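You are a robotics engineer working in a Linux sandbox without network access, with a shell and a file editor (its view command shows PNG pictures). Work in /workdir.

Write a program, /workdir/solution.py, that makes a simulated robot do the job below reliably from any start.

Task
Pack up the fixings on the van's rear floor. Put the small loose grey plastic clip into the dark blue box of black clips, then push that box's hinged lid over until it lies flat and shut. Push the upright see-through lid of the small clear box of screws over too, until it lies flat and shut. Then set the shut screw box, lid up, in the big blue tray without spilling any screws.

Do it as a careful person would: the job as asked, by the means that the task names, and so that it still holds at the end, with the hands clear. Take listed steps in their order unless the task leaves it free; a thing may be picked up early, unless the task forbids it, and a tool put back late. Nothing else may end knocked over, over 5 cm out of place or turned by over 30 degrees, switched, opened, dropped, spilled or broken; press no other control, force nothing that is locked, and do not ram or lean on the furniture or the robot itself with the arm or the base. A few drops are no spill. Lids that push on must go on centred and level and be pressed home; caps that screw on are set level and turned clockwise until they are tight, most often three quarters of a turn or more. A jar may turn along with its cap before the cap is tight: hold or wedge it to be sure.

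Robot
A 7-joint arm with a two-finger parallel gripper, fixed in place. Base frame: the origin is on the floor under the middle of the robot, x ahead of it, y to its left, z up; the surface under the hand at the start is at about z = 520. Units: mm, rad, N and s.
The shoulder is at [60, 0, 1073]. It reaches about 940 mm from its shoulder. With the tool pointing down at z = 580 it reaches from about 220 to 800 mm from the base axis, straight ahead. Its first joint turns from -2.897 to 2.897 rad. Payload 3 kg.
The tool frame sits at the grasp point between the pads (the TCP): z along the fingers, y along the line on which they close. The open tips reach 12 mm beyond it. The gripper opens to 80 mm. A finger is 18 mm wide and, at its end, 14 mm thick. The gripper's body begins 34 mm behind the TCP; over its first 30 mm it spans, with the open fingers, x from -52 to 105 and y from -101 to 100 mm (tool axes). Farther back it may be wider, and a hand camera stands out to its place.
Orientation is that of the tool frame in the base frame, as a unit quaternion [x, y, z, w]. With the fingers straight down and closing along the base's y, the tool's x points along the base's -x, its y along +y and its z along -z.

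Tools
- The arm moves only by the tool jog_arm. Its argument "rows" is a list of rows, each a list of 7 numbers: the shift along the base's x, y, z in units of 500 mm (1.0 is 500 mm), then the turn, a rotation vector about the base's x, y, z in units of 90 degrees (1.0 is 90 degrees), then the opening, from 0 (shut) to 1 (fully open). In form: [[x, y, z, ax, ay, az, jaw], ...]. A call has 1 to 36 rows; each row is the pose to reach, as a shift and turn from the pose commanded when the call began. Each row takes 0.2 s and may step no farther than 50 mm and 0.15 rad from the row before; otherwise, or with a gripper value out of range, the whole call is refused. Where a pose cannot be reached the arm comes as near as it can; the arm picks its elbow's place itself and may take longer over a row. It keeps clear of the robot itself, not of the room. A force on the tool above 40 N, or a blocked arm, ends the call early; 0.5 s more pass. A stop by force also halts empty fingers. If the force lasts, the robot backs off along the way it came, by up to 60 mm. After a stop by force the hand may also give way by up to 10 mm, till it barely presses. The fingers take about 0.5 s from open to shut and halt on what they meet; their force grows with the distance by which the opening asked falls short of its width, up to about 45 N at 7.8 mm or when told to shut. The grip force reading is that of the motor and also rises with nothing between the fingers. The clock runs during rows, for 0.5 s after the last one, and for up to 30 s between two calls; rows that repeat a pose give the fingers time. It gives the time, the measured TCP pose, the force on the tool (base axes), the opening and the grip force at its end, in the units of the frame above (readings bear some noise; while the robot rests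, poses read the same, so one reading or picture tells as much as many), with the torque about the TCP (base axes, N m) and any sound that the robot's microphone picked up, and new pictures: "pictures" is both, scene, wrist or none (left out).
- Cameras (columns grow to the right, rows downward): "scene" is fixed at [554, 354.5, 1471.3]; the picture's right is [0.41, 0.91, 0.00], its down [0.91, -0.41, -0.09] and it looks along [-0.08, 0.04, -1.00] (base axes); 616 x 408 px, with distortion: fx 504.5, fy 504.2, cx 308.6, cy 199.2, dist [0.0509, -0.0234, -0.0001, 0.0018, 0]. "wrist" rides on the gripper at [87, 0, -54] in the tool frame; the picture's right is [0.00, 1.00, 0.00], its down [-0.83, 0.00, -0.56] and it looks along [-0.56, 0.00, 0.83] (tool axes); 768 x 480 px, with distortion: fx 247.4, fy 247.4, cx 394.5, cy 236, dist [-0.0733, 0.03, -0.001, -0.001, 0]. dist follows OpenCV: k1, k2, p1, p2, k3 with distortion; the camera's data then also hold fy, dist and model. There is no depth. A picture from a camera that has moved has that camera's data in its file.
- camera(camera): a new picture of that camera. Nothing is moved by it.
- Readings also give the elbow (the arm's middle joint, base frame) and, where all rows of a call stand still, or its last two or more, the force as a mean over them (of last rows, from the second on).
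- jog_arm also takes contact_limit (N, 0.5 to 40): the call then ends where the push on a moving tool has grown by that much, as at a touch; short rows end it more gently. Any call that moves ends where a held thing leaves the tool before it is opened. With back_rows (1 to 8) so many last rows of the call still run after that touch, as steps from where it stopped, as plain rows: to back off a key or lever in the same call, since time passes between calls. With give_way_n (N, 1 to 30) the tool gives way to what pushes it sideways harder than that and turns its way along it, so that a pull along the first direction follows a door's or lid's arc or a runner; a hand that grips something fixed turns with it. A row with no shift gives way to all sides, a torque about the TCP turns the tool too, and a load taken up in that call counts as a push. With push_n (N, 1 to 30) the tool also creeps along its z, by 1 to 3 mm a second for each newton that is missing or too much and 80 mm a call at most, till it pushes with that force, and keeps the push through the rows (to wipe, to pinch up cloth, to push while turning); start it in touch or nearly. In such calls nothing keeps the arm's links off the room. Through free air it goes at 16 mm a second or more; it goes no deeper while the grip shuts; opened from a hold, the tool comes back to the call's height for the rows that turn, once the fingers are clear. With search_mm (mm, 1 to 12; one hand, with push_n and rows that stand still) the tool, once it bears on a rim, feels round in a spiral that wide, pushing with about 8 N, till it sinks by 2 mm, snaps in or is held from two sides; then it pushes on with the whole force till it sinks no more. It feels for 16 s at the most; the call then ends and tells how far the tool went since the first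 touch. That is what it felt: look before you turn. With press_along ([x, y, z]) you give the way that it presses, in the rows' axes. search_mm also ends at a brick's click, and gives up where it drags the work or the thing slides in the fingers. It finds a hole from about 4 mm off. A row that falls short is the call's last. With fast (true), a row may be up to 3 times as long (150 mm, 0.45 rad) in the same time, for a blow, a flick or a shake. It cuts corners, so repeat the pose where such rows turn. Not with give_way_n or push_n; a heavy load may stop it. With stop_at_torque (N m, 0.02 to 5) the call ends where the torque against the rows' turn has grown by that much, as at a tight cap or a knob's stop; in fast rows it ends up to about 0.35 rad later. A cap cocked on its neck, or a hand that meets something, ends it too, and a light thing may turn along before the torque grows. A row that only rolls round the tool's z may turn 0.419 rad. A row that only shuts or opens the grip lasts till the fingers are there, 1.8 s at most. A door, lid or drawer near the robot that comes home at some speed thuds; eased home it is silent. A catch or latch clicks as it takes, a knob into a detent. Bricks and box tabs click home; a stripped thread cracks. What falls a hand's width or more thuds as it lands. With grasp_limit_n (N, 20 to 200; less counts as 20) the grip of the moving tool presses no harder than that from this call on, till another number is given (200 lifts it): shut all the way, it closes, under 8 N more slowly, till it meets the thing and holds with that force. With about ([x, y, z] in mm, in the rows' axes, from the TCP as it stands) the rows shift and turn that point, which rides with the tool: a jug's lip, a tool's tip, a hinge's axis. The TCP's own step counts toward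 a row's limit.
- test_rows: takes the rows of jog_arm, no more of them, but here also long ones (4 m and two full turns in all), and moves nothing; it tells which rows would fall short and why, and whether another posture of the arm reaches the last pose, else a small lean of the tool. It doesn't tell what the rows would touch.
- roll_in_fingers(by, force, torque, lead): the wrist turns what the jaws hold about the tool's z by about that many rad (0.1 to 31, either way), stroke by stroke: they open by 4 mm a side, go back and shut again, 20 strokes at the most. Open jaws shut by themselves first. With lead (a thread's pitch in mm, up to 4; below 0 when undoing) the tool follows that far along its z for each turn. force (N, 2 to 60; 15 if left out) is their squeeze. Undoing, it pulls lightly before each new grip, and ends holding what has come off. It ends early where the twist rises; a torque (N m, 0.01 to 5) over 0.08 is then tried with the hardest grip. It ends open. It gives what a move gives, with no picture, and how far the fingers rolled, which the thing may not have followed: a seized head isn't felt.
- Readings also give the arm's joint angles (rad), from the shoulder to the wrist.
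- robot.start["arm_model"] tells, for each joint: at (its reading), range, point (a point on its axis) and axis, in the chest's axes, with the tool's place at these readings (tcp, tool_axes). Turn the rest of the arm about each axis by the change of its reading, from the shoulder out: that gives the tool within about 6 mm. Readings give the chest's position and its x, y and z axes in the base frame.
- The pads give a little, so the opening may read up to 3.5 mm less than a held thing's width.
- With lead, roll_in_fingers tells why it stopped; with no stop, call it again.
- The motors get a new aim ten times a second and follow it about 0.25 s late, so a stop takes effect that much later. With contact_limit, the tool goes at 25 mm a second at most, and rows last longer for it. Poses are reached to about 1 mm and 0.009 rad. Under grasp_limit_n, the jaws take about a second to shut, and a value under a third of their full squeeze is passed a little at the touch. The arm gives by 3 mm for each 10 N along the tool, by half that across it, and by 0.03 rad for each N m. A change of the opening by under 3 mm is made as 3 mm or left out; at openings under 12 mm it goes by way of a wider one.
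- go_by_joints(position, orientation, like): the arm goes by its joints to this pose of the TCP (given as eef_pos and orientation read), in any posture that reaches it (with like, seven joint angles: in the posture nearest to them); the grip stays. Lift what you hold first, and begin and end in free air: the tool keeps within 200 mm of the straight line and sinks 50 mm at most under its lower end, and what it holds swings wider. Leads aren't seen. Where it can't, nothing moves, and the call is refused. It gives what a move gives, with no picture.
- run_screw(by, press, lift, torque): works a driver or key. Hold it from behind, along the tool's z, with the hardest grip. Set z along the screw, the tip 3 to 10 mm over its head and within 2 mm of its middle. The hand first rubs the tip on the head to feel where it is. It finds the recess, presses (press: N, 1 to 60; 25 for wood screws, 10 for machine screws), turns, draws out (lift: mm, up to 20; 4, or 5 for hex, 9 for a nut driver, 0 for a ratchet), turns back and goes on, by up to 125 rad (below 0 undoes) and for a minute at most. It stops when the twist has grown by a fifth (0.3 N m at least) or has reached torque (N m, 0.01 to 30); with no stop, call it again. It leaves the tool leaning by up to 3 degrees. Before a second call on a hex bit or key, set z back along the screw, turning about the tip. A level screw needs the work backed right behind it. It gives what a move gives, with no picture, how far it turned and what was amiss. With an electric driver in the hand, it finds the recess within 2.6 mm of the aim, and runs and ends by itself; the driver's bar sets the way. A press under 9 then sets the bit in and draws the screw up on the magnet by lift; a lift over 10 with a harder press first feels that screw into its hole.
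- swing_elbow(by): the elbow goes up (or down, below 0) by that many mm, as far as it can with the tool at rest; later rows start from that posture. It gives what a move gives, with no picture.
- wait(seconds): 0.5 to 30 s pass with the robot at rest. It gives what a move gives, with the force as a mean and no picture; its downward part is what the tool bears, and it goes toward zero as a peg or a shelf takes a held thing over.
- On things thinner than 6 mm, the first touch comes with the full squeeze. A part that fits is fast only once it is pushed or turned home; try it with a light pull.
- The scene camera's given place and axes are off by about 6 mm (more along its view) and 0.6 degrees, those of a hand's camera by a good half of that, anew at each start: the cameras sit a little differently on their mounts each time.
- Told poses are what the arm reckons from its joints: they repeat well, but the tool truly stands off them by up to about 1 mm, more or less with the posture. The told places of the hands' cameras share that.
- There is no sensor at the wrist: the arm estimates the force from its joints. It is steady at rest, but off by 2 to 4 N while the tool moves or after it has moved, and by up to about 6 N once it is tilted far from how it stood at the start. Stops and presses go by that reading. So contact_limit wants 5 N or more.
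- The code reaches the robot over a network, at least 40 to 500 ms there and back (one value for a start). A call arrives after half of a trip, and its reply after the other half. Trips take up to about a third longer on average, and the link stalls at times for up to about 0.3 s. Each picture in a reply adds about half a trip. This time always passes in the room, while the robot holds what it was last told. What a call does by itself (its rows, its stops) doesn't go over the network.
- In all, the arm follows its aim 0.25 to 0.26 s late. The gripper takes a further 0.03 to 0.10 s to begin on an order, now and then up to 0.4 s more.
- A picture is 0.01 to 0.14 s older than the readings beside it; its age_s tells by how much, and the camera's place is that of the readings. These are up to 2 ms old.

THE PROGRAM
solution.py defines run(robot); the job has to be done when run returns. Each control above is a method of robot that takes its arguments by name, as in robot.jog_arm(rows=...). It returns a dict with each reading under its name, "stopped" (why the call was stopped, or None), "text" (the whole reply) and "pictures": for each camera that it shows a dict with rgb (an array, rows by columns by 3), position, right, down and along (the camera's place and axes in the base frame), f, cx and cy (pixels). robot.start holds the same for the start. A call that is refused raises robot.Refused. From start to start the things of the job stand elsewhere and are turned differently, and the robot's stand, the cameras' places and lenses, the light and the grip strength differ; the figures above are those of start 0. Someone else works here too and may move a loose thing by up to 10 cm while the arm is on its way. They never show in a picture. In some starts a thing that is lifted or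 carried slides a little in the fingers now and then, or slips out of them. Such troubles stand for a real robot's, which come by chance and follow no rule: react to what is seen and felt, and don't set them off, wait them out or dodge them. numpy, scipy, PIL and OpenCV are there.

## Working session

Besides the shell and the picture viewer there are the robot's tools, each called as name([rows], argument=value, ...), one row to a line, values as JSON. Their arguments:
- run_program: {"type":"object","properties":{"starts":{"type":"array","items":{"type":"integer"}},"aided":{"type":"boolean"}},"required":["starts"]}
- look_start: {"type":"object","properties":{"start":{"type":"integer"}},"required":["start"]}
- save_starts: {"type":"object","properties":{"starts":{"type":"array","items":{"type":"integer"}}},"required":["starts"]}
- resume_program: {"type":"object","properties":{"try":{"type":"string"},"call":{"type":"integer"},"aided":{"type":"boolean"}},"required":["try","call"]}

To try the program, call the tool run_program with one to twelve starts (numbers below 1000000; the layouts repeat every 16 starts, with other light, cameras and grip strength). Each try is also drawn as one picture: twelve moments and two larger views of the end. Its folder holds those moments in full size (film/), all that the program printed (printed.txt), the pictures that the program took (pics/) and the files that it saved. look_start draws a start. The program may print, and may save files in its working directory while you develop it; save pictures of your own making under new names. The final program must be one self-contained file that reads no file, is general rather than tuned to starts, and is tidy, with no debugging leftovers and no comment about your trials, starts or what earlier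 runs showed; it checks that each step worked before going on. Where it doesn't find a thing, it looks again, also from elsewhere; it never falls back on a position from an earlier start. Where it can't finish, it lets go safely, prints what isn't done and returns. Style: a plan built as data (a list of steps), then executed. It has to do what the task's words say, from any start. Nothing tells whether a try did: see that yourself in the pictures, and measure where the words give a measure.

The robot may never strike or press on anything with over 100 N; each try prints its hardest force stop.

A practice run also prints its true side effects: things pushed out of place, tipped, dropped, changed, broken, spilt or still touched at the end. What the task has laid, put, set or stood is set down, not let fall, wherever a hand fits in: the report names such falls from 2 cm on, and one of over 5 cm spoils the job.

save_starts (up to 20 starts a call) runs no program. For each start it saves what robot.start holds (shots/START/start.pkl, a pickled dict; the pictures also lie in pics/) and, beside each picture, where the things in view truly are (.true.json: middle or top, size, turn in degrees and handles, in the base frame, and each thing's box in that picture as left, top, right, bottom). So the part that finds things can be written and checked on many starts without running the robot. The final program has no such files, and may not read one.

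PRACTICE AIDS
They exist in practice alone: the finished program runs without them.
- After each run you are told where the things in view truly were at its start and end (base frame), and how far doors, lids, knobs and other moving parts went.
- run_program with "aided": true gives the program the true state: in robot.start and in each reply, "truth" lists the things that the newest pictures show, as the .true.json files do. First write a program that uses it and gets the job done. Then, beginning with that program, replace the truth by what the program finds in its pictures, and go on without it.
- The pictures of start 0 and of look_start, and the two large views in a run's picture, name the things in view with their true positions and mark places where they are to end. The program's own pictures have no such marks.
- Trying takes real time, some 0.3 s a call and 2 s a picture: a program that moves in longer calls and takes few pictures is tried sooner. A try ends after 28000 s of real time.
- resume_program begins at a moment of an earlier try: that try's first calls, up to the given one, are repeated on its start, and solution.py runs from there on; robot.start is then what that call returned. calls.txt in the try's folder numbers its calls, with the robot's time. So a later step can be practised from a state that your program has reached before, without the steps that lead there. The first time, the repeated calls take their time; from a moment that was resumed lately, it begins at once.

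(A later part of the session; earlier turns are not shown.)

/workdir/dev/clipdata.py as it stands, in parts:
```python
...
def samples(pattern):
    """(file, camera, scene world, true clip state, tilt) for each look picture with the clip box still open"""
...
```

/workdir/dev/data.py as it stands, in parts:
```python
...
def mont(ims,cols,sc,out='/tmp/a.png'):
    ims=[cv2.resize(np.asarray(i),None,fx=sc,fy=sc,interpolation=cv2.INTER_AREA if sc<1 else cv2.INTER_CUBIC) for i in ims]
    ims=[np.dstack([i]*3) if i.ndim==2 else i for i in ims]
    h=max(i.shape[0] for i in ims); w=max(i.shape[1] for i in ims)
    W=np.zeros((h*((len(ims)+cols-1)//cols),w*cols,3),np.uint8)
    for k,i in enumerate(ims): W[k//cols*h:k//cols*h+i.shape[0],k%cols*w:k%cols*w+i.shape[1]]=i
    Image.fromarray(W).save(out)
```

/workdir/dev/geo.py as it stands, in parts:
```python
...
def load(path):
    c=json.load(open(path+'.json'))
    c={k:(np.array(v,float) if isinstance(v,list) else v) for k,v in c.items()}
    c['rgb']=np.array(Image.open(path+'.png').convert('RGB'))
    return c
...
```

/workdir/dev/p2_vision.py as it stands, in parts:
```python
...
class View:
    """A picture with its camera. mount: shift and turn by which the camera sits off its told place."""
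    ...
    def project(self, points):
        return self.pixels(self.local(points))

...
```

```bash
cd /workdir/dev; cat p5*.py p6*.py
```

```text
# ---------------------------------------------------------------- ways to do each move

# A way to do a move: what speaks against it, the pose from which it is looked over, and its poses.
Option = namedtuple('Option', 'cost hover path')


def tips_of(yaw, lean, ys):
    """The corners of a finger's end, from the TCP, in the base's axes."""
    return corners((-PAD, PAD), ys, (TIP,)) @ tool_axes(yaw, lean).T


def lowest_of(tips):
    """The point with which these corners bear on a level thing."""
    middle = np.average(tips, axis=0, weights=np.exp(tips[:, 2].min() - tips[:, 2]))
    return np.r_[middle[:2], tips[:, 2].min()]


def clip_grasps(scene):
    """Grips along the clip or across its ring, with the fingertips on the floor.

    The clip may lie nearer to one finger, which then draws it in as the jaws shut.
    """
    clip = scene.clip
    for turn, tilt in product(range(0, 360, 6), range(-32, 33, 4)):
        yaw, askew = clip.state[YAW] + turn, abs(turn % 180 - 90)
        lean, across = tilt * heading(yaw), askew > 50
        edge = np.linspace((-PAD, 0, TIP), (PAD, 0, TIP), 9) @ tool_axes(yaw, lean).T
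        lowest = edge[:, 2].min()
        bite = np.average(edge, axis=0, weights=np.maximum(4 + lowest - edge[:, 2], 0))
        middle = clip.to_base([-4 * across, 0, 0]) - [*bite[:2], lowest]
        extent = heading(askew) @ clip.size
        cost = (1 + 0.004 * (90 - askew) ** 2 if across else 0.004 * askew ** 2) + 0.06 * abs(tilt)
        for aside in (0, 8, -8, 16, -16, 24, -24, 30, -30):
            if extent + 4 + 2 * abs(aside) <= WIDE:
                grip = pose(middle + aside * heading(yaw + 90), yaw, lean, min(WIDE, extent + 14 + 2 * abs(aside)))
                yield Option(cost + 0.3 * abs(aside) + 0.004 * abs(grip[YAW] - scene.arm.pose[YAW]),
                             raised(grip, 40), [opened(grip, share * grip[OPENING]) for share in (1, 0.65, 0.3)])


def clip_shifts(scene):
    """The best few shifts along the floor that bring the clip nearer to the robot and away from other things."""
    place, solids = scene.clip.to_base(3 * UP), scene.solids()

    def lack(shift):
        room = distance(place + shift + np.outer(range(0, 130, 10), UP), solids)
        beyond = np.hypot(*(place + shift - scene.arm.shoulder)[:2]) - UPRIGHT_REACH
        return max(0, 40 - room) + max(0, beyond) + 0.1 * np.linalg.norm(shift)

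    least, best = min(8, distance(place[None], solids) - 1), []
    for length in (20, 35, 50):
        shifts = [length * heading(way) for way in range(0, 360, 20)]
        free = [shift for shift in shifts if distance(np.linspace(place, place + shift, 12), solids) > least]
        best += [(lack(shift), shift) for shift in sorted(free, key=lack)[:3]]
    return best


def clip_drags(scene):
    """Ways for a fingertip's end to bear on the clip's ring or block and draw it to where it can be gripped."""
    arm, solids, shifts = scene.arm, scene.solids(), clip_shifts(scene)
    fingers = [(SHUT, np.array([-11, 0, 11]), roll) for roll in (0, 10, -10, 20, -20)]
    fingers += [(WIDE, side * (WIDE / 2 + np.array([7, 13])), 0) for side in (1, -1)]
    for yaw, tilt, (opening, ys, roll) in product(range(0, 360, 15), range(-42, 43, 7), fingers):
        lean = tilt * heading(yaw) + roll * heading(yaw + 90)
        end = corners((-PAD, 0, PAD), ys, (TIP,)) @ tool_axes(yaw, lean).T
        for touching, x in product(end[end[:, 2] < end[:, 2].min() + 5], (-6, 9)):
            down = pose(scene.clip.to_base([x, 0, 6]) - touching, yaw, lean, opening)
            if arm.reach_margin(down) > 1.5 and clearance([down], solids) > 2.5:
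                cost = 0.3 * np.linalg.norm(touching - lowest_of(end)) + 0.08 * (abs(tilt) + abs(roll))
                cost += 0.004 * abs(down[YAW] - arm.pose[YAW])
                for lack, shift in shifts:
                    yield Option(cost + 0.3 * lack, raised(down, 40), [down, down + np.r_[shift, np.zeros(4)]])


def clip_releases(scene):
    """Poses between the clip box's walls, with the fingertips just over the black clips."""
    box = scene.clip_box
    outward = heading(bearing(box.state))
    for turn, tilt, x, y in product(range(0, 360, 30), (0, 8, 16, 24), (0, 12, -12), (-12, 0, 12)):
        yaw, lean = box.state[YAW] + turn, tilt * outward
        tips = tips_of(yaw, lean, (-20, 20))
        place = box.to_base([x, y, 29]) - [*tips.mean(axis=0)[:2], tips[:, 2].min()]
        low = pose(place, yaw, lean, scene.arm.width + 12)
        cost = 0.1 * (tilt + abs(x)) + 0.03 * abs(y + 12) + 0.02 * abs(wrap(turn - 90))
        yield Option(cost + 0.01 * abs(low[YAW] - scene.arm.pose[YAW]), raised(low, 30), [low])


def lid_sweeps(scene, box):
    """Ways for a fingertip to come down behind the lid and follow its arc till it is nearly shut."""
    outward = heading(bearing(box.state))
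    angles = np.linspace(box.state[LID], 10, int(abs(box.state[LID] - 10) / 10) + 2)
    for flip, askew, tilt, x in product((0, 180), (0, 20, -20, 40, -40), range(0, 31, 6), (0, 15, -15, 30, -30)):
        yaw, lean = box.state[YAW] + flip + askew, tilt * outward
        rear = 1 if flip == 0 else -1
        for opening, ys in ((WIDE, rear * (WIDE / 2 + np.array([0, FINGER]))), (SHUT, (-FINGER, FINGER))):
            tips, path = tips_of(yaw, lean, ys), []
            for angle, gap in [(angles[0], 18)] + [(angle, 1.5) for angle in angles]:
                axes, hinge = box.frame(on_lid=True, state=np.r_[box.state[:LID], angle])
                own = tips @ axes
                touching = np.average(own, axis=0, weights=np.exp((own[:, 2].min() - own[:, 2]) / 3))
                spot = np.array([x, 16 - box.lid_length, gap]) - [*touching[:2], own[:, 2].min()]
                path.append(pose(hinge + axes @ spot, yaw, lean, opening))
            cost = 0.08 * (abs(askew) + tilt) + 0.06 * abs(x) + 2 * (opening == SHUT)
            yield Option(cost + 0.004 * abs(path[0][YAW] - scene.arm.pose[YAW]), raised(path[0], 35), path)


def lid_presses(scene, box):
    """Poses of the shut fingers on the shut lid, near its free edge."""
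    outward = heading(bearing(box.state))
    for turn, tilt, x in product(range(0, 360, 30), range(0, 31, 6), (0, 10, -10, 20, -20, 30, -30)):
        yaw, lean = box.state[YAW] + turn, tilt * outward
        spot = box.to_base(box.hinge + [x, 11 - box.lid_length, 2.0])
        down = pose(spot - lowest_of(tips_of(yaw, lean, (-FINGER, FINGER))), yaw, lean, SHUT)
        cost = 0.08 * tilt + 0.1 * abs(x) + 0.02 * abs(down[YAW] - scene.arm.pose[YAW])
        yield Option(cost, raised(down, 40), [down])


def box_grasps(scene):
    """Grips across the screw box's width, as near to its middle and as low as can be."""
    box = scene.screw_box
    axes, ground = box.frame()[0], scene.ground(box.state[:3])
    for flip, tilt, x, z in product((0, 180), range(-55, 56, 5), range(-42, 43, 6), (18, 21, 24, 27)):
        yaw, lean = yaw_and_lean(axes @ turned(flip, (tilt, 0)))
        grip = pose(box.to_base([x, 0, z]), yaw, lean)
        if np.hypot(*lean) < 40 and grip[2] + tips_of(yaw, lean, (-54, 54))[:, 2].min() > ground + 2:
            near, hover = (grip + np.r_[height * axes[:, 2], np.zeros(4)] for height in (32, 45))
            cost = 0.05 * abs(tilt) + 0.15 * abs(x) + 0.25 * z + 0.004 * abs(grip[YAW] - scene.arm.pose[YAW])
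            yield Option(cost, hover, [near, grip])


def box_set_downs(scene):
    """Poses in which the screw box, held as it is now, stands level on the tray's floor."""
    box, tray, here = scene.screw_box, scene.tray, scene.arm.pose
    axes, origin = box.frame()
    grip_place, grip_axes = (here[:3] - origin) @ axes, axes.T @ turned(here[YAW], here[4:6])
    for turn, x, y in product((0, 20, -20, 45, -45), (0, 30, -30), (0, 15, -15)):
        level = turned(box.state[YAW] + turn)
        down = pose(tray.to_base([x, y, 3]) + level @ grip_place, *yaw_and_lean(level @ grip_axes), WIDE)
        yield Option(0.04 * abs(turn) + 0.03 * (abs(x) + abs(y)), raised(down, tray.size[2] + 9), [down])


def choose(arm, options, gap_of, first_leg):
    """The option that is in reach and best for its cost and its clearance, which gap_of measures."""
    queue = [(option.cost, number, False, option) for number, option in enumerate(options)]
    heapq.heapify(queue)
    while queue:
        cost, number, weighed, option = heapq.heappop(queue)
        if weighed:
            if arm.can_follow(first_leg(option.hover) + option.path):
                return option
            continue
        margin = min(arm.reach_margin(q) for q in (*option.path, option.hover))
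        gap = gap_of(option) if margin > 1.5 else 0
        if gap > 2.5:
            heapq.heappush(queue, (cost + 0.8 * max(0, 9 - gap) + 0.5 * max(0, 5 - margin), number, True, option))
    return None


# ---------------------------------------------------------------- the job

CLIP_WIDTHS, BOX_WIDTHS = (3.0, 31.0), (60.0, 70.0)
HARDEST_PRESS = 37.0

# A thing in the fingers: the widths that they may read, the pose that took it, its points in the tool frame.
Hold = namedtuple('Hold', 'thing widths grip load')


class Job:
    """The steps of the job, and the checks that they worked."""

    def __init__(self, robot):
        self.arm = Arm(robot)
        self.scene = Scene(self.arm)
        self.things = {thing.name: thing for thing in (self.scene.clip, *self.scene.boxes)}
        self.latched, self.hold, self.clip_was_put = set(), None, False

    def from_above(self, options, solids, **load):
        """Choose among options whose poses are reached from straight above their hover."""
        def gap_of(option):
            return clearance([at_height(option.hover, SAFE_Z), option.hover, *option.path], solids, **load)
        return choose(self.arm, options, gap_of, self.arm.route)

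    def approach(self, thing, plan, travel=None):
        """Hover where plan() says, and plan anew until the thing is seen to stand as the plan took it."""
        travel = travel or self.arm.travel
        for _ in range(6):
            option, planned = plan(), thing.state.copy()
            if option is None:
                raise Setback(f'the hand cannot get at the {thing.name}')
            travel(option.hover)
            if not self.scene.spot(thing):
                self.scene.locate(thing)
            if thing.moved_from(planned) < 6 and abs(thing.state[LID] - planned[LID]) < 8:
                shift = np.r_[(thing.state - planned)[:2], np.zeros(5)]
                if min(self.arm.reach_margin(q + shift) for q in option.path) < 0.5:
                    shift[:] = 0
                if np.linalg.norm(self.arm.pose[:3] - option.hover[:3]) > 10:
                    travel(option.hover)
                return [q + shift for q in option.path]
        raise Setback(f'the {thing.name} does not stay where it is')

    def take(self, thing, widths, force):
        arm = self.arm
        arm.grip(force)
        self.hold = Hold(thing, widths, arm.pose, to_tool(thing.skin(), arm.pose))
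        self.check_hold()

    def check_hold(self):
        if not self.arm.is_holding(*self.hold.widths):
            raise Setback(f'the {self.hold.thing.name} is not between the fingers')

    def loosen(self, opening):
        """Open the fingers; what they held is taken to lie below them."""
        hold, self.hold = self.hold, None
        hold.thing.state[:2] = from_tool(hold.load, self.arm.pose).mean(axis=0)[:2]
        self.arm.release(opening)

    def carry(self, goal):
        """Take what is held to goal by the lowest way that is clear, if need be turning nearer to the robot."""
        arm, solids, load = self.arm, self.scene.solids(self.hold.thing), self.hold.load
        inward = np.r_[-heading(bearing(arm.pose)), np.zeros(4)]
        for level, detour in product(max(goal[2], arm.pose[2]) + np.arange(0, 170, 5), (0, 30, 60)):
            turning = [np.r_[(arm.pose + detour * inward)[:3], goal[3:]]] if detour else []
            way = [opened(at_height(q, level), arm.width) for q in (arm.pose, *turning, goal)]
            least = np.clip(clearance(way[:1], solids, load) - 1, 5, 9)
            if clearance(way, solids, load) > least and arm.can_follow([*way, goal]):
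                break
        arm.go(*[opened(q, SHUT) for q in (*way, goal)], step=15)
        self.check_hold()

    def find_things(self):
        scene = self.scene
        if scene.tray.state is None:
            scene.find_tray()
        view = scene.look()
        for box in scene.boxes:
            if not scene.search(box, view):
                scene.locate(box)
        _, scene.inside_before = scene.look_into_box()

    def things_are_found(self):
        return all(thing.state is not None for thing in (self.scene.tray, *self.scene.boxes))

    def clip_grasp(self):
        return self.from_above(clip_grasps(self.scene), self.scene.solids())

    def drag_clip(self):
        arm, scene = self.arm, self.scene
        down, end = self.approach(scene.clip, lambda: self.from_above(clip_drags(scene), scene.solids()))
        arm.creep(raised(down, 20), raised(down, 11))
        arm.feel_down(down[2])
        arm.creep(raised(arm.pose, -1.5), at_height(end, arm.pose[2] - 2))
        arm.go(raised(arm.pose, 30), step=15)

    def pick_clip(self):
        arm, scene = self.arm, self.scene
        for _ in range(3):
            if self.clip_grasp():
                break
            self.drag_clip()
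            scene.locate(scene.clip)
        grip = self.approach(scene.clip, self.clip_grasp)[0]
        arm.creep(raised(grip, 20), raised(grip, 7))
        if arm.feel_down(grip[2]) > 3:
            raise Setback('a finger came down on something')
        arm.move(raised(arm.pose, 0.7))
        self.take(scene.clip, CLIP_WIDTHS, 20)
        arm.go(raised(arm.pose, 12), step=6)
        self.check_hold()

    def stow_clip(self):
        arm, scene, box = self.arm, self.scene, self.scene.clip_box
        if scene.clip.state is not None and self.clip_is_in_box():
            return
        scene.locate(scene.clip)
        self.pick_clip()
        low, = self.approach(box, lambda: self.from_above(clip_releases(scene), scene.solids(box) + box.walls(3)
                                                          + [box.lid()]), self.carry)
        arm.creep(opened(low, SHUT))
        self.check_hold()
        self.loosen(low[OPENING])
        self.clip_was_put = True
        arm.go(raised(arm.pose, 40), step=15)

    def clip_is_in_box(self):
        """It shows there, or it was let go between the box's walls and shows nowhere else."""
        scene = self.scene
        view, inside = scene.look_into_box()
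        if scene.shows_clip(inside):
            return True
        if scene.spot_clip(view, scene.clip_box.state[:3], 200):
            self.clip_was_put = False
        return self.clip_was_put

    def sweep_lid(self, box):
        arm, scene = self.arm, self.scene

        def gap_of(option):
            down = clearance([at_height(option.hover, SAFE_Z), option.path[0]], scene.solids())
            return down if down < 1 else min(down, clearance(option.path, scene.solids(box) + [box.body()]))

        path = self.approach(box, lambda: choose(arm, lid_sweeps(scene, box), gap_of, arm.route))
        arm.creep(*path)
        box.state[LID] = 5
        arm.go(raised(arm.pose, 40), step=20)

    def press_lid(self, box):
        arm, scene = self.arm, self.scene
        down, = self.approach(box, lambda: self.from_above(lid_presses(scene, box), scene.solids(box)))
        if box.state[LID] > 25:
            raise Setback(f'the lid of the {box.name} still stands open')
        clicks = arm.clicks
        arm.creep(raised(down, 22), raised(down, 9))
        unloaded = arm.force[2]
        arm.feel_down(down[2] + 3)
        while arm.clicks == clicks and arm.force[2] - unloaded < HARDEST_PRESS and arm.pose[2] > down[2] - 12:
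            if not arm.move(raised(arm.pose, -1.5)):
                break
        home = arm.clicks > clicks
        if not home:
            arm.move(raised(arm.pose, 35), step=10)
            arm.creep(raised(down, 8))
            home = abs(arm.feel_down(down[2])) < 1.8
        if home:
            self.latched.add(box.name)
            box.state[LID] = 0
        arm.go(raised(arm.pose, 45), step=15)

    def shut_lid(self, box):
        self.latched.discard(box.name)
        self.scene.locate(box)
        if box.state[LID] > 15:
            self.sweep_lid(box)
        self.press_lid(box)

    def looks_shut(self, box):
        return box.name in self.latched and box.state[LID] < LID_SHUT

    def lid_is_shut(self, box):
        self.scene.locate(box)
        return self.looks_shut(box)

    def pick_box(self, box):
        arm, scene = self.arm, self.scene

        def gap_of(option):
            grip = option.path[-1]
            gap = clearance([at_height(option.hover, SAFE_Z), option.hover, grip], scene.solids(box))
            return min(gap, distance(from_tool(BODY_SKIN, grip), [box.body(), box.lid()]))

        arm.creep(*self.approach(box, lambda: choose(arm, box_grasps(scene), gap_of, arm.route)))
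        self.take(box, BOX_WIDTHS, 40)

    def move_to_tray(self, box):
        arm, scene = self.arm, self.scene
        self.pick_box(box)
        option = self.from_above(box_set_downs(scene), scene.solids(box), load=self.hold.load)
        if option is None:
            raise Setback(f'there is no free way for the {box.name} to the tray')
        self.carry(option.hover)
        if arm.feel_down(option.path[0][2]) > 20:
            raise Setback(f'the {box.name} met something on its way down')
        self.check_hold()
        self.loosen(WIDE)
        arm.go(raised(arm.pose, 50), step=12)

    def set_in_tray(self, box):
        """A lid that has sprung is pressed home again as soon as its box stands level."""
        self.scene.locate(self.scene.tray)
        self.scene.locate(box)
        if not box.leans() and not self.looks_shut(box):
            self.shut_lid(box)
            if not self.lid_is_shut(box):
                raise Setback(f'the lid of the {box.name} is not shut')
        if not self.stands_in_tray(box):
            self.move_to_tray(box)
            if box.name not in self.latched:
                self.shut_lid(box)

    def stands_in_tray(self, box):
        return not box.leans() and self.scene.tray.holds(solid_corners(box.body()), margin=1)

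    def is_in_tray(self, box):
        return self.lid_is_shut(box) and self.stands_in_tray(box)

    def clear_hand(self):
        self.arm.go(opened(at_height(self.arm.pose, SAFE_Z + 60), WIDE))

    def hand_is_clear(self):
        return clearance([self.arm.pose], self.scene.solids()) > 50

    def let_go(self):
        """Put back whatever is still held, and draw the hand up. A box that fell may have sprung its lid."""
        arm, hold = self.arm, self.hold
        if hold:
            arm.move(arm.pose)
            with suppress(Setback):
                self.check_hold()
                if np.linalg.norm((arm.pose - hold.grip)[:2]) > 10:
                    self.carry(raised(hold.grip, 10))
            if arm.is_holding():
                arm.feel_down(hold.grip[2])
            self.loosen(min(WIDE, arm.width + 14))
            self.latched.discard(hold.thing.name)
        arm.move(at_height(arm.pose, max(arm.pose[2], SAFE_Z)), step=15)


Step = namedtuple('Step', 'text act check things tries')

PLAN = [
    Step('find the tray and the boxes', Job.find_things, Job.things_are_found, (), 2),
    Step('put the clip into the clip box', Job.stow_clip, Job.clip_is_in_box, (), 8),
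    Step("shut the clip box's lid", Job.shut_lid, Job.lid_is_shut, ('clip box',), 4),
    Step("shut the screw box's lid", Job.shut_lid, Job.lid_is_shut, ('screw box',), 4),
    Step('set the screw box in the tray', Job.set_in_tray, Job.is_in_tray, ('screw box',), 6),
    Step('take the hand away', Job.clear_hand, Job.hand_is_clear, (), 2),
]


def carry_out(job, step):
    """Try the step until its check passes; returns whether it did."""
    things = [job.things[name] for name in step.things]
    for _ in range(step.tries):
        try:
            step.act(job, *things)
            if step.check(job, *things):
                return True
            raise Setback('the check failed')
        except (Setback, job.arm.robot.Refused) as why:
            print(f'Setback at "{step.text}": {why}')
            job.let_go()
    return False


def run(robot):
    job = Job(robot)
    for number, step in enumerate(PLAN):
        if not carry_out(job, step):
            print('Not done: ' + '; '.join(left.text for left in PLAN[number:]))
            return
        print(f'Done: {step.text}')
```

```bash
cd /workdir/dev; cat dbg.py x_drop.py x_clip.py clipdata.py rep.py seg.py clipsum.py ed.py
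```

```text
# ---- development wrapper
import time as _time
_run = run
def run(robot):
    np.set_printoptions(precision=1, suppress=True, linewidth=200)
    log = open('log.txt', 'w'); T = {}
    def say(*a):
        print(*a, file=log); log.flush()
    globals()['say'] = say
    def truth(r):
        for t in r.get('truth', []) or []:
            n = t['name']
            if n in ('curtain clip', 'clip box', 'screw box') or ('tray' in n and 'centre' in t):
                new = (t['centre'], t['yaw'], t['tilt'])
            elif n.endswith('lid'): new = t['now']
            else: continue
            if n not in T or (abs(T[n] - new) > .5 if n.endswith('lid') else np.linalg.norm(np.subtract(T[n][0], new[0])) > 1.5 or abs(T[n][2] - new[2]) > 1):
                say('      TRUTH', n, new)
                T[n] = new
    truth(robot.start)
    class R:
        start = robot.start; Refused = robot.Refused; n = 0
        def __getattr__(s, name):
            def call(**kw):
                r = getattr(robot, name)(**kw); R.n += 1
                if name == 'jog_arm':
                    say(f"  {R.n} t{r['clock']:.0f} jog{len(kw['rows'])}", {k[:7]: v for k, v in kw.items() if k != 'rows'} or '', np.array(r['eef_pos']), 'F', np.array(r['ft_force']), 'w', r['grip_width'], (r['stopped'] or '').replace('the force on the tool changed by as much as was asked','TOUCH').split('; the commanded')[0][:150], r.get('heard') or '')
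                elif name == 'test_rows':
                    if 'every row is in reach' not in r['text']: say(f'  {R.n} test', r['text'][:200])
                else: say(f'  {R.n} {name}', kw)
                truth(r)
                return r
            return call
    def wrapm(cls, name, show):
        f = getattr(cls, name)
        def g(*a, **k):
            t0 = _time.process_time(); r = f(*a, **k); say('   ', name, show(a, r), f'({_time.process_time() - t0:.1f}s)'); return r
        setattr(cls, name, g)
    wrapm(Scene, 'search', lambda a, r: (a[1].name, r, a[1].state))
    wrapm(Scene, 'spot', lambda a, r: (a[1].name, r, a[1].state))
    wrapm(Scene, 'measure_leaning', lambda a, r: (a[1].name, r, a[1].state))
    wrapm(Scene, 'spot_clip', lambda a, r: (r, a[0].clip.state))
    wrapm(Scene, 'shows_clip', lambda a, r: (r, np.sort((cv2.morphologyEx(a[1], cv2.MORPH_OPEN, square(3)) / (cv2.dilate(a[0].inside_before, square(5)) + 0.04)).ravel())[[-1,-10,-25,-50]].round(2).tolist()))
    _fs = find_speck
    def fs(*a):
        r = _fs(*a); say('    speck', r); return r
    globals()['find_speck'] = fs
    wrapm(Scene, 'find_tray', lambda a, r: (a[0].tray.state, a[0].mount))
    G = globals(); _choose = G['choose']; _print = print
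    def choose2(arm, options, gap_of, leg):
        t0 = _time.process_time(); o = _choose(arm, options, gap_of, leg)
        say('    choose', getattr(options, '__name__', ''), None if o is None else (round(o.cost, 1), o.path[0], round(gap_of(o), 1), round(min(arm.reach_margin(q) for q in o.path), 1)), f'({_time.process_time() - t0:.1f}s)')
        return o
    G['choose'] = choose2
    def print2(*a, **k):
        if 'file' in k: return _print(*a, **k)
        say('##', *a)
        if not str(a[0]).startswith('Done'): _print(*a)
    G['print'] = print2
    _run(R())

_carry = Job.carry
_budget = dict(DROPS)
def _dropping(self, goal):
    arm, name = self.arm, self.hold.thing.name
    if _budget[name] <= 0: return _carry(self, goal)
    _budget[name] -= 1
    rng = np.random.default_rng(int(abs(arm.pose[:3].sum()) * 1000) + int(abs(self.scene.mount.sum()) * 1e4))
    go = arm.go
    def cut(*path, **k):
        del arm.go
        poses = along([arm.pose, *path], 15, 7.4); f = rng.uniform(*RANGE[name]); poses = poses[:1 + int(f * len(poses))]
        mid = poses[-1]
        go(*poses, **k)
        arm.gripping = False
        arm.move(*[opened(mid, min(WIDE, arm.width + 15))] * 3)
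        raise Setback(f'practice drop at {f:.2f}')
    arm.go = cut
    _carry(self, goal)
Job.carry = _dropping

PLAN[2:] = []
from data import *
from fake import *
import re
def samples(pattern):
    """(file, camera, scene world, true clip state, tilt) for each look picture with the clip box still open"""
    for run in sorted(glob.glob('/workdir/runs/'+pattern)):
        try: L=open(run+'/log.txt').read().split('\n')
        except FileNotFoundError: continue
        s=int(run.split('start')[1])%16
        fs=sorted(glob.glob(run+'/pics/*_wrist.png')); 
        if fs and fs[0].endswith('000_wrist.png'): fs=fs[1:]
        T={}; recs=[]; mount=np.zeros(6)
        for i,l in enumerate(L):
            m=re.search(r'TRUTH (.*?) (\(.*\)|[-\d.]+)$',l)
            if m: T[m.group(1)]=eval(m.group(2))
            m=re.search(r'find_tray .*array\((\[.*?\])\)\)',l)
            if m: mount=np.array(eval(m.group(1)))
            if "camera {'camera': 'wrist'}" in l:
                T2=dict(T)
                for l2 in L[i+1:i+4]:
                    m=re.search(r'TRUTH (.*?) (\(.*\)|[-\d.]+)$',l2)
                    if not m: break
                    T2[m.group(1)]=eval(m.group(2))
                w=[x for x in L[:i] if ' jog' in x]
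                recs.append((T2,mount,float(re.search(r' w (\S+)',w[-1]).group(1)) if w else 80))
        if len(recs)!=len(fs): print('mismatch',run,len(recs),len(fs)); continue
        for f,(T,mount,w) in zip(fs,recs):
            if T['clip box lid']<100: continue
            job=world('B' if s==1 else 'D' if s==4 else 'C' if s%4==2 else 'A'); sc=job.scene
            sc.clip_box.state[:2]=T['clip box'][0][:2]
            c=load(f[:-4]); yield f,View(c,mount,w),sc,np.array(T['curtain clip'][0]),T['curtain clip']
import sys,glob,re
for d in sorted(glob.glob(f'/workdir/runs/{sys.argv[1]}_start*'),key=lambda d:int(d.split('start')[1])):
    try: L=open(d+'/log.txt').read().split('\n')
    except FileNotFoundError: continue
    done=sum(l.startswith('## Done') for l in L); t=[re.search(r' t(\d+) ',l) for l in L]; t=[m.group(1) for m in t if m]
    F=[]
    for i,l in enumerate(L):
        if l.endswith('click'):
            p=[x for x in L[:i] if ' jog' in x][-1]; F.append(re.search(r'F \[(.*?)\]',p).group(1).split()[-1])
    w=[re.search(r' w (\S+)',l).group(1) for l in L if 'grasp_l' in l]
    print(d.split('/')[-1],'done',done,'t',t[-1],'clickF',F,'w',w,'tests failed',sum(' test ' in l for l in L))
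    for l in L:
        if l.startswith('##') and not l.startswith('## Done'): print('     ',l[:210])
import sys,re
d,a,b=sys.argv[1:4]; L=open(f'/workdir/runs/{d}/log.txt').read().replace('np.float64','').split('\n'); on=False
for l in L:
    if not on and re.search(a,l): on=True
    elif on and re.search(b,l): print(l[:100]); break
    if on and not re.search(r"camera \{|search \('[\w ]+', False",l): print(re.sub(r' +',' ',l.replace('array','').replace('stopped in ',''))[:150])
import sys,glob,re
for d in sorted(glob.glob(f'/workdir/runs/{sys.argv[1]}_start*'),key=lambda d:int(d.split('start')[1])):
    print('==',d.split('/')[-1]); last=None
    for l in open(d+'/log.txt').read().replace('np.float64','').replace('array','').replace('np.','').split('\n'):
        l=re.sub(r' +',' ',l)
        if 'TRUTH curtain' in l: last=l[20:]
        elif 'shows_clip' in l: print('  inbox',l[12:60],'| truth',last)
        elif 'speck' in l and 'None' not in l: print('  ',l[:60])
        elif 'choose clip_drags' in l or 'choose clip_grasps None' in l: print('  ',l[:110])
        elif 'grasp_l' in l: print('   grip w',l.split(' w ')[1])
        elif l.startswith('## Setback') and 'practice' not in l or l.startswith('## Not'): print('  ',l.split('": ')[-1][:110])
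def sub(f,a,b,n=1):
    s=open(f).read(); assert s.count(a)==n,(f,a,s.count(a)); open(f,'w').write(s.replace(a,b))
def between(f,a,b,new):
    s=open(f).read(); i=s.index(a); j=s.index(b,i); open(f,'w').write(s[:i]+new+s[j:])
```

```bash
cd /workdir/dev; cat data.py fake.py; python seg.py 020_start3 'practice drop' 'xxxx' | grep -v "search (" | head -150
```

```text
import glob, json
from geo import *
def dataset(s, run='009'):
    d=f'/workdir/runs/{run}_start{s}'
    log=json.load(open(d+'/log.json')); fs=sorted(glob.glob(d+'/pics/*_wrist.png'))
    out={}
    for l,f in zip(log,fs):
        l['wrist']=load(f[:-4]); l['file']=f
        try: l['scene']=load(f[:-9]+'scene')
        except FileNotFoundError: pass
        out[l['tag']]=l
    return out
def mont(ims,cols,sc,out='/tmp/a.png'):
    ims=[cv2.resize(np.asarray(i),None,fx=sc,fy=sc,interpolation=cv2.INTER_AREA if sc<1 else cv2.INTER_CUBIC) for i in ims]
    ims=[np.dstack([i]*3) if i.ndim==2 else i for i in ims]
    h=max(i.shape[0] for i in ims); w=max(i.shape[1] for i in ims)
    W=np.zeros((h*((len(ims)+cols-1)//cols),w*cols,3),np.uint8)
    for k,i in enumerate(ims): W[k//cols*h:k//cols*h+i.shape[0],k%cols*w:k%cols*w+i.shape[1]]=i
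    Image.fromarray(W).save(out)
from lib import *
import time
np.set_printoptions(precision=1,suppress=True,linewidth=200)
class FR:
    start={'chest position':[0,0,1073],'grip_width':80,'ft_force':[0,0,0],'orientation':[0,1,0,0],'eef_pos':[413,147,812]}
    def test_rows(s,rows): return {'text':'every row is in reach'}
def world(name):
    job=Job(FR()); sc=job.scene
    st=lambda x,y,yaw,lid=0: np.array([x,y,520,yaw,0,0,lid],float)
    if name=='B':
        sc.clip.state,sc.clip_box.state,sc.screw_box.state,sc.tray.state=st(773,0,0),st(720,-120,-90,110),st(803,132,-33,90),st(610,140,-90)
    else:
        d=dict(A=0,C=35.4,D=70.7)[name]
        sc.clip.state,sc.clip_box.state,sc.screw_box.state,sc.tray.state=st(617+d,476-d,45),st(665+d,354-d,-45,110),st(545+d,590-d,12,90),st(403+d,460-d,-45)
    job.arm.pose=pose([*sc.clip.state[:2],700],bearing(sc.clip.state))
    return job
if __name__=='__main__':
    for n in 'ABCD':
        job=world(n); sc=job.scene; t0=time.time()
        o=job.from_above(clip_grasps(sc),sc.solids()); q=o.path[0]
        print(n,round(o.cost,1),q,'askew',abs((q[3]-sc.clip.state[3])%180-90),round(time.time()-t0,1))
## Setback at "put the clip into the clip box": practice drop at 0.57
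 26 t48 jog1 [596.2 456.4 596.2] F [-0.4 0.4 -0.2] w 40.0 
 27 t50 jog4 [596.2 456.3 596.1] F [ 0.7 0.1 -0.4] w 53.9 
 28 t52 jog7 [596.2 456.4 694.3] F [ 0.2 1.1 -2. ] w 53.9 
 29 t54 jog6 [712.7 401.5 696.1] F [-1.8 -0.8 0. ] w 80.0 
 shows_clip (np.False_, [0.8799999952316284, 0.8299999833106995, 0.8299999833106995, 0.800000011920929]) (0.0s)
 speck (([580.4, 448. , 523. ]), (26.558085225762024))
 spot_clip (True, ([580.4, 448. , 520. , 26.6, 0. , 0. , 0. ])) (1.3s)
 32 t58 jog6 [606.2 474.7 699.6] F [-0.1 -0.1 -0.1] w 80.0 
 speck (([585.1, 448. , 523. ]), (24.511742666175838))
 spot_clip (True, ([585.1, 448. , 520. , 24.5, 0. , 0. , 0. ])) (0.6s)
 choose clip_grasps ((7.6), ([564.4, 435.8, 532.3, 120.5, -0. , 0. , 80. ]), (2.8), (47.5)) (2.7s)
 choose clip_grasps ((7.6), ([564.4, 435.8, 532.3, 120.5, -0. , 0. , 80. ]), (2.8), (47.5)) (2.5s)
 36 t70 jog15 [566. 436.3 572.1] F [ 0.2 0.3 -1.1] w 80.0 
 spot_clip (True, ([584.1, 447. , 520. , 258. , 0. , 0. , 0. ])) (0.6s)
 spot ('clip', True, ([584.1, 447. , 520. , 258. , 0. , 0. , 0. ])) (0.6s)
 choose clip_grasps None (2.9s)
## Setback at "put the clip into the clip box": the hand cannot get at the clip
 38 t76 jog9 [564.7 436.1 695. ] F [-0.2 -1.2 -0.7] w 80.0 
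 39 t80 jog12 [712.7 402.4 695.2] F [-0.3 1.3 -0.4] w 80.0 
 shows_clip (np.False_, [1.0, 0.9399999976158142, 0.9100000262260437, 0.8799999952316284]) (0.0s)
 spot_clip (True, ([576.7, 447.2, 520. , 27. , 0. , 0. , 0. ])) (1.3s)
 42 t84 jog6 [603.1 473.6 700.3] F [ 0.4 -2.1 -0.2] w 80.0 
 speck (([583.9, 447.4, 523. ]), (25.340324447852744))
 spot_clip (True, ([583.9, 447.4, 520. , 25.3, 0. , 0. , 0. ])) (0.6s)
 choose clip_grasps None (3.1s)
 choose clip_drags ((2.2), ([551.3, 427.7, 538.3, 120. , -0. , 0. , 80. ]), (14.6), (40.8)) (5.2s)
 45 t98 jog14 [551.6 427.3 577.7] F [-0.6 0.3 0.3] w 80.0 
 speck (([584.4, 452. , 523. ]), (54.145929474401505))
 spot_clip (True, ([584.4, 452. , 520. , 54.1, 0. , 0. , 0. ])) (0.6s)
 spot ('clip', True, ([584.4, 452. , 520. , 54.1, 0. , 0. , 0. ])) (0.6s)
 choose clip_drags ((1.8), ([549. , 435.8, 538.3, 120. , -0. , 0. , 80. ]), (18.7), (44.1)) (4.9s)
 48 t107 jog7 [548.8 435.5 578.9] F [-1.3 0.9 1. ] w 80.0 
 speck (([584.7, 451.8, 523. ]), (48.86410982811891))
 spot_clip (True, ([584.7, 451.8, 520. , 48.9, 0. , 0. , 0. ])) (0.6s)
 spot ('clip', True, ([584.7, 451.8, 520. , 48.9, 0. , 0. , 0. ])) (0.7s)
 50 t110 jog9 {'contact': 12} [548.9 436.5 548.4] F [ 0. 0.2 -1.8] w 80.0 
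 51 t114 jog17 {'contact': 5} [550.7 437.5 544.4] F [ 1.1 0.2 -0.3] w 80.0 row 11: TOUCH 
 TRUTH curtain clip ([582.0, 445.0, 528.0], 36.0, 89)
 52 t115 jog13 {'contact': 5} [550.2 437.3 544.4] F [ 1.5 0.1 -0.1] w 80.0 row 5: TOUCH 
 53 t117 jog6 {'contact': 12} [563.3 447.4 541.8] F [-0.6 -0.2 -0.4] w 80.0 
 TRUTH curtain clip ([581.0, 446.0, 527.0], -149.0, 90)
 54 t119 jog2 [563.8 446.7 571.9] F [-0.5 -1.1 -2.3] w 80.0 
 56 t121 jog6 [565.4 484.4 699.8] F [-0.1 0.2 -0.1] w 80.0 
 speck (([580.6, 448.4, 523. ]), (32.23448755681416))
 spot_clip (True, ([580.6, 448.5, 520. , 32.2, 0. , 0. , 0. ])) (0.6s)
 choose clip_grasps None (3.2s)
 choose clip_drags ((2.0), ([547.5, 429.8, 538.3, 120. , -0. , 0. , 80. ]), (13.8), (41.9)) (5.1s)
 59 t134 jog6 [547.8 429.7 578.2] F [ 0.6 -0.3 -1.5] w 80.0 
 speck (([584. , 453.9, 523. ]), (57.01276068139286))
 spot_clip (True, ([584. , 453.9, 520. , 57. , 0. , 0. , 0. ])) (0.6s)
 spot ('clip', True, ([584. , 453.9, 520. , 57. , 0. , 0. , 0. ])) (0.7s)
 choose clip_drags ((1.5), ([548.2, 437.9, 538.3, 120. , -0. , 0. , 80. ]), (19.3), (43.4)) (5.2s)
 62 t143 jog7 [548. 438.5 578.6] F [ 0.1 -0.2 -1.2] w 80.0 
 speck (([584.2, 453.8, 523. ]), (52.681738126045275))
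 spot_clip (True, ([584.2, 453.8, 520. , 52.7, 0. , 0. , 0. ])) (0.6s)
 spot ('clip', True, ([584.2, 453.8, 520. , 52.7, 0. , 0. , 0. ])) (0.7s)
 64 t146 jog9 {'contact': 12} [548.8 437.6 548.6] F [ 0.9 -0.3 0.6] w 80.0 
 65 t149 jog17 {'contact': 5} [549.8 438.3 544.5] F [ 0.9 -0.6 1.6] w 80.0 row 9: TOUCH 
 66 t151 jog13 {'contact': 5} [549.6 438.3 544.2] F [ 1.1 -0.3 2.8] w 80.0 row 6: TOUCH 
 67 t153 jog6 {'contact': 12} [562.9 449.4 541.5] F [-1.8 0.9 0.2] w 80.0 
 68 t154 jog2 [562.9 449.1 571.2] F [ 0.1 -0.3 -0.1] w 80.0 
 70 t157 jog6 [565.5 486.8 700.3] F [-0.3 -0.6 -0.2] w 80.0 
 speck (([580.5, 449.1, 523. ]), (36.5017941702203))
 spot_clip (True, ([580.6, 449.1, 520. , 36.5, 0. , 0. , 0. ])) (0.7s)
 choose clip_grasps ((5.0), ([568.8, 438.3, 532.3, 132.5, -0. , 0. , 73.3]), (2.5), (43.5)) (2.6s)
 choose clip_grasps ((5.0), ([568.8, 438.3, 532.3, 132.5, -0. , 0. , 73.3]), (2.5), (43.5)) (2.6s)
 74 t167 jog7 [569.2 438.6 573.6] F [-0.3 0.1 0.3] w 73.1 
 spot_clip (True, ([576.5, 452.1, 520. , 204. , 0. , 0. , 0. ])) (0.6s)
 spot ('clip', True, ([576.5, 452.1, 520. , 204. , 0. , 0. , 0. ])) (0.7s)
 choose clip_grasps ((6.1), ([564.7, 441.4, 532.3, 132. , -0. , 0. , 75.1]), (3.7), (44.3)) (2.8s)
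 77 t174 jog9 [564.6 441.2 572. ] F [ 0.3 -0.2 -0.6] w 76.3 
 spot_clip (True, ([577.6, 452.1, 520. , 204. , 0. , 0. , 0. ])) (0.6s)
 spot ('clip', True, ([577.6, 452.1, 520. , 204. , 0. , 0. , 0. ])) (0.7s)
 79 t178 jog9 {'contact': 12} [566. 441.1 539. ] F [ 1.4 0.1 -0.3] w 76.3 
 80 t180 jog13 {'contact': 5} [566.2 441.1 536.2] F [-0.2 -0.8 0. ] w 76.3 row 5: the force on the tool passed its limit at 40 N (the readings are fro
 81 t181 jog10 {'contact': 5} [566.4 441.2 536.1] F [-1.2 -0.7 1.5] w 76.3 row 4: TOUCH 
## Setback at "put the clip into the clip box": a finger came down on something
 82 t184 jog11 [565.8 440.8 694.4] F [-1.8 -0.4 -0.8] w 76.3 
 83 t188 jog13 [719. 408.7 695.1] F [-0.5 0.1 0.5] w 79.2 
 shows_clip (np.True_, [2.2799999713897705, 1.9900000095367432, 1.8200000524520874, 1.6299999952316284]) (0.0s)
 85 t190 jog3 [713.3 401.3 695.3] F [-1.5 0. -0.6] w 79.2 
 shows_clip (np.False_, [0.8399999737739563, 0.8199999928474426, 0.8100000023841858, 0.800000011920929]) (0.0s)
 speck (([579.9, 450.7, 523. ]), (31.574078109424416))
 spot_clip (True, ([579.9, 450.7, 520. , 31.6, 0. , 0. , 0. ])) (1.3s)
## Setback at "put the clip into the clip box": the check failed
 87 t193 jog1 [713.3 401.4 695.3] F [-1.5 0.1 -0.6] w 79.2 
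 shows_clip (np.False_, [0.8899999856948853, 0.8600000143051147, 0.8500000238418579, 0.8500000238418579]) (0.0s)
 speck (([571.1, 423.1, 523. ]), (91.29583473444166))
 spot_clip (True, ([572.1, 422. , 523. , 91.3, 0. , 0. , 0. ])) (1.3s)
 90 t197 jog6 [597. 449. 700.7] F [ 0.1 -0.2 -0.5] w 79.2 
 speck (([583.9, 451.5, 523. ]), (35.11595175908406))
 spot_clip (True, ([584. , 451.5, 520. , 35.1, 0. , 0. , 0. ])) (0.7s)
 choose clip_grasps ((7.5), ([564.3, 437.7, 532.3, 125.1, -0. , 0. , 80. ]), (4.9), (46.5)) (2.5s)
 choose clip_grasps ((7.5), ([564.3, 437.7, 532.3, 125.1, -0. , 0. , 80. ]), (4.9), (46.5)) (2.6s)
 94 t209 jog16 [565.1 437.7 572.4] F [ 0.4 0.7 -0.6] w 79.2 
 speck (([579.2, 453. , 523. ]), (34.2984055509972))
 spot_clip (True, ([579.2, 453. , 520. , 34.3, 0. , 0. , 0. ])) (0.6s)
 spot ('clip', True, ([579.2, 453. , 520. , 34.3, 0. , 0. , 0. ])) (0.6s)
 96 t213 jog10 {'contact': 12} [559.3 439.1 539. ] F [-0.7 -0.8 0.4] w 79.2 
 97 t215 jog13 {'contact': 5} [559.6 439.1 535.8] F [-0.5 1.1 1.8] w 79.2 row 6: TOUCH 
 98 t216 jog10 {'contact': 5} [559.6 439. 535.8] F [-0.2 0.8 1.8] w 79.2 row 4: TOUCH 
## Setback at "put the clip into the clip box": a finger came down on something
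 99 t219 jog11 [559.4 438.9 695.5] F [-0.9 -0.5 -0.3] w 79.2 
 100 t223 jog13 [713.1 402.6 694.2] F [ 1. -0.7 -1.2] w 79.2 
 shows_clip (np.False_, [0.9200000166893005, 0.8399999737739563, 0.8299999833106995, 0.8100000023841858]) (0.0s)
 spot_clip (True, ([576.7, 447.1, 520. , 48. , 0. , 0. , 0. ])) (1.3s)
 103 t227 jog6 [602.9 473.3 700.5] F [0.8 0.6 0.5] w 79.2 
 speck (([583.5, 450.3, 523. ]), (34.077647905723445))
 spot_clip (True, ([583.5, 450.3, 520. , 34.1, 0. , 0. , 0. ])) (0.6s)
 choose clip_grasps ((7.5), ([563.6, 436.8, 532.3, 124.1, -0. , 0. , 80. ]), (3.7), (47.4)) (2.7s)
 choose clip_grasps ((7.5), ([563.6, 436.8, 532.3, 124.1, -0. , 0. , 80. ]), (3.7), (47.4)) (2.6s)
 107 t239 jog16 [563.4 437.3 571.9] F [-0.9 1.2 -0.7] w 79.2 
 speck (([580.2, 453.9, 523. ]), (36.23935562991284))
 spot_clip (True, ([580.2, 453.9, 520. , 36.2, 0. , 0. , 0. ])) (0.6s)
 spot ('clip', True, ([580.2, 453.9, 520. , 36.2, 0. , 0. , 0. ])) (0.6s)
 109 t243 jog10 {'contact': 12} [560.2 440.7 539.3] F [-0.3 -0.3 -0.9] w 79.2 
 110 t245 jog13 {'contact': 5} [561.2 440.2 536.2] F [-0.4 0.8 0.5] w 79.2 row 7: TOUCH 
 111 t247 jog10 {'contact': 5} [561.7 440.3 536.1] F [-1.6 0.6 0.8] w 79.2 row 4: TOUCH 
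## Setback at "put the clip into the clip box": a finger came down on something
 112 t248 jog11 [561.5 440.1 536.3] F [-1.4 -0.9 0.8] w 79.2 row 2: the force on the tool passed its limit at 40 N (the readings are from after the st
 113 t252 jog16 [712.4 401.7 694.7] F [0.8 0. 0.3] w 79.2 
 shows_clip (np.False_, [0.8600000143051147, 0.8500000238418579, 0.8399999737739563, 0.8299999833106995]) (0.0s)
 spot_clip (True, ([574.4, 448. , 520. , 30. , 0. , 0. , 0. ])) (1.3s)
 116 t256 jog6 [600.1 474.6 700.6] F [0.1 0.5 1. ] w 79.2 
 speck (([582.8, 449.5, 523. ]), (35.56979764391054))
 spot_clip (True, ([582.8, 449.5, 520. , 35.6, 0. , 0. , 0. ])) (0.6s)
 choose clip_grasps ((7.5), ([563.3, 435.5, 532.3, 125.6, -0. , 0. , 80. ]), (3.0), (48.3)) (2.8s)
 choose clip_grasps ((7.5), ([563.3, 435.5, 532.3, 125.6, -0. , 0. , 80. ]), (3.0), (48.3)) (2.7s)
 120 t268 jog16 [563.8 436.1 573.2] F [0.2 0.5 0.6] w 79.2 
 spot_clip (True, ([581.8, 449.5, 520. , 255. , 0. , 0. , 0. ])) (0.6s)
 spot ('clip', True, ([581.8, 449.5, 520. , 255. , 0. , 0. , 0. ])) (0.6s)
 choose clip_grasps ((14.2), ([567.9, 472.2, 533.5, 39. , 6.2, 5. , 80. ]), (3.0), (40.5)) (3.0s)
 123 t278 jog20 [567.7 471.8 573. ] F [-0.8 0.1 -0.9] w 79.2 
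 speck None
 spot_clip (False, ([581.8, 449.5, 520. , 255. , 0. , 0. , 0. ])) (0.5s)
 spot ('clip', False, ([581.8, 449.5, 520. , 255. , 0. , 0. , 0. ])) (0.5s)
 126 t281 jog7 [611.1 473.1 699.4] F [-1.7 1.1 0.3] w 79.2 
 speck (([581.8, 449. , 523. ]), (31.24202914458979))
 spot_clip (True, ([581.9, 449. , 520. , 31.2, 0. , 0. , 0. ])) (0.5s)
 choose clip_grasps None (2.7s)
## Setback at "put the clip into the clip box": the hand cannot get at the clip
 128 t286 jog1 [610.9 473.2 699.2] F [-1.8 1.1 0.4] w 79.2 
 129 t288 jog6 [712.3 401.3 695. ] F [-0.6 0.3 0.1] w 79.2 
 shows_clip (np.False_, [0.8899999856948853, 0.8299999833106995, 0.8100000023841858, 0.800000011920929]) (0.0s)
 speck (([579.5, 450.4, 523. ]), (34.51969705493738))
 spot_clip (True, ([579.5, 450.4, 520. , 34.5, 0. , 0. , 0. ])) (1.3s)
 132 t293 jog6 [605.9 476.8 700.4] F [-1.1 0.4 1.7] w 79.2 
 speck (([581.9, 449.2, 523. ]), (32.4020940761902))
 spot_clip (True, ([581.9, 449.2, 520. , 32.4, 0. , 0. , 0. ])) (0.6s)
```

```bash
cd /workdir/dev; cat lib.py; rm -f /tmp/a.png; cat > t_see.py <<'E'
from clipdata import *
import pickle
S=[]
for pat in ('01[0-9]*','020*'):
    for f,v,sc,p,t in samples(pat):
        S.append((f,v.camera,v.mount,v.usable,sc.clip_box.state.copy(),sc.screw_box.state.copy(),sc.tray.state.copy(),p,t))
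pickle.dump(S,open('/tmp/S.pkl','wb'))
print(len(S))
from collections import Counter
print(Counter((f.split('/')[3],tuple(t[0]),t[2]) for f,*_,t in S if t[2]>5))
E
time python t_see.py
```

```text
import re
src=''.join(open('/workdir/dev/'+f).read() for f in sorted(__import__('os').listdir('/workdir/dev')) if re.match(r'p\d_.*\.py',f))
exec(compile(src,'solution','exec'))
340
Counter({('020_start3', (581.0, 446.0, 527.0), 90): 41, ('020_start17', (660.0, -23.0, 522.0), 170): 26, ('020_start6', (729.0, 401.0, 522.0), 170): 21, ('020_start3', (581.0, 444.0, 527.0), 90): 7, ('013_start17', (725.0, -104.0, 537.0), 90): 4, ('013_start26', (686.0, 347.0, 528.0), 11): 4, ('013_start30', (682.0, 313.0, 527.0), 163): 4, ('012_start4', (752.0, 285.0, 531.0), 90): 3, ('013_start29', (659.0, 346.0, 527.0), 163): 3, ('013_start31', (669.0, 341.0, 527.0), 165): 3, ('015_start33', (718.0, -141.0, 532.0), 95): 3, ('019_start4', (718.0, 354.0, 522.0), 170): 3, ('020_start17', (664.0, -19.0, 527.0), 90): 3, ('019_start0', (562.0, 456.0, 527.0), 90): 2, ('019_start1', (711.0, -14.0, 527.0), 90): 2, ('020_start20', (707.0, 300.0, 529.0), 11): 2, ('020_start6', (679.0, 405.0, 522.0), 170): 2, ('012_start4', (741.0, 288.0, 600.0), 19): 1, ('013_start23', (652.0, 340.0, 596.0), 16): 1, ('013_start27', (653.0, 340.0, 596.0), 16): 1, ('013_start28', (653.0, 340.0, 597.0), 16): 1, ('013_start29', (654.0, 342.0, 595.0), 22): 1, ('013_start30', (697.0, 318.0, 597.0), 32): 1, ('015_start33', (708.0, -120.0, 595.0), 8): 1, ('018_start17', (717.0, -120.0, 596.0), 28): 1, ('018_start17', (714.0, -123.0, 537.0), 67): 1})
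real	0m17.205s
user	0m15.413s
sys	0m1.607s
```

```bash
cd /workdir/dev; rm -f /tmp/a.png; cat > t_see2.py <<'E'
from clipdata import *
import pickle
S=pickle.load(open('/tmp/S.pkl','rb'))
ims=[]; seen=set()
for f,cam,mount,us,cb,sb,tr,p,t in S:
    if p[2]>529 or np.linalg.norm(p[:2]-cb[:2])<50: continue
    v=View(cam,mount); px=v.project(p); d=np.linalg.norm(v.place-p)
    if not (30<px[0]<738 and 30<px[1]<420): continue
    key=(f.split('/')[3],tuple(p),round(d/25))
    if key in seen or t[2]<5 and len([k for k in seen if k[1]==tuple(p)])>0: continue
    seen.add(key)
    r=int(28*247/d); x,y=int(px[0]),int(px[1])
    c=cv2.getRectSubPix(cam['rgb'],(2*r,2*r),(float(px[0]),float(px[1])))
    c=cv2.resize(c,(160,160),interpolation=cv2.INTER_CUBIC); cv2.circle(c,(80,80),2,(255,0,0),-1)
    cv2.putText(c,f"{f.split('/')[3][:3]}_{f.split('start')[1].split('/')[0]} t{t[2]} d{d:.0f}",(2,12),0,.42,(0,255,0),1)
    ims.append(c)
print(len(ims)); mont(ims[:48],8,1)
E
python t_see2.py
```

```text
49
```

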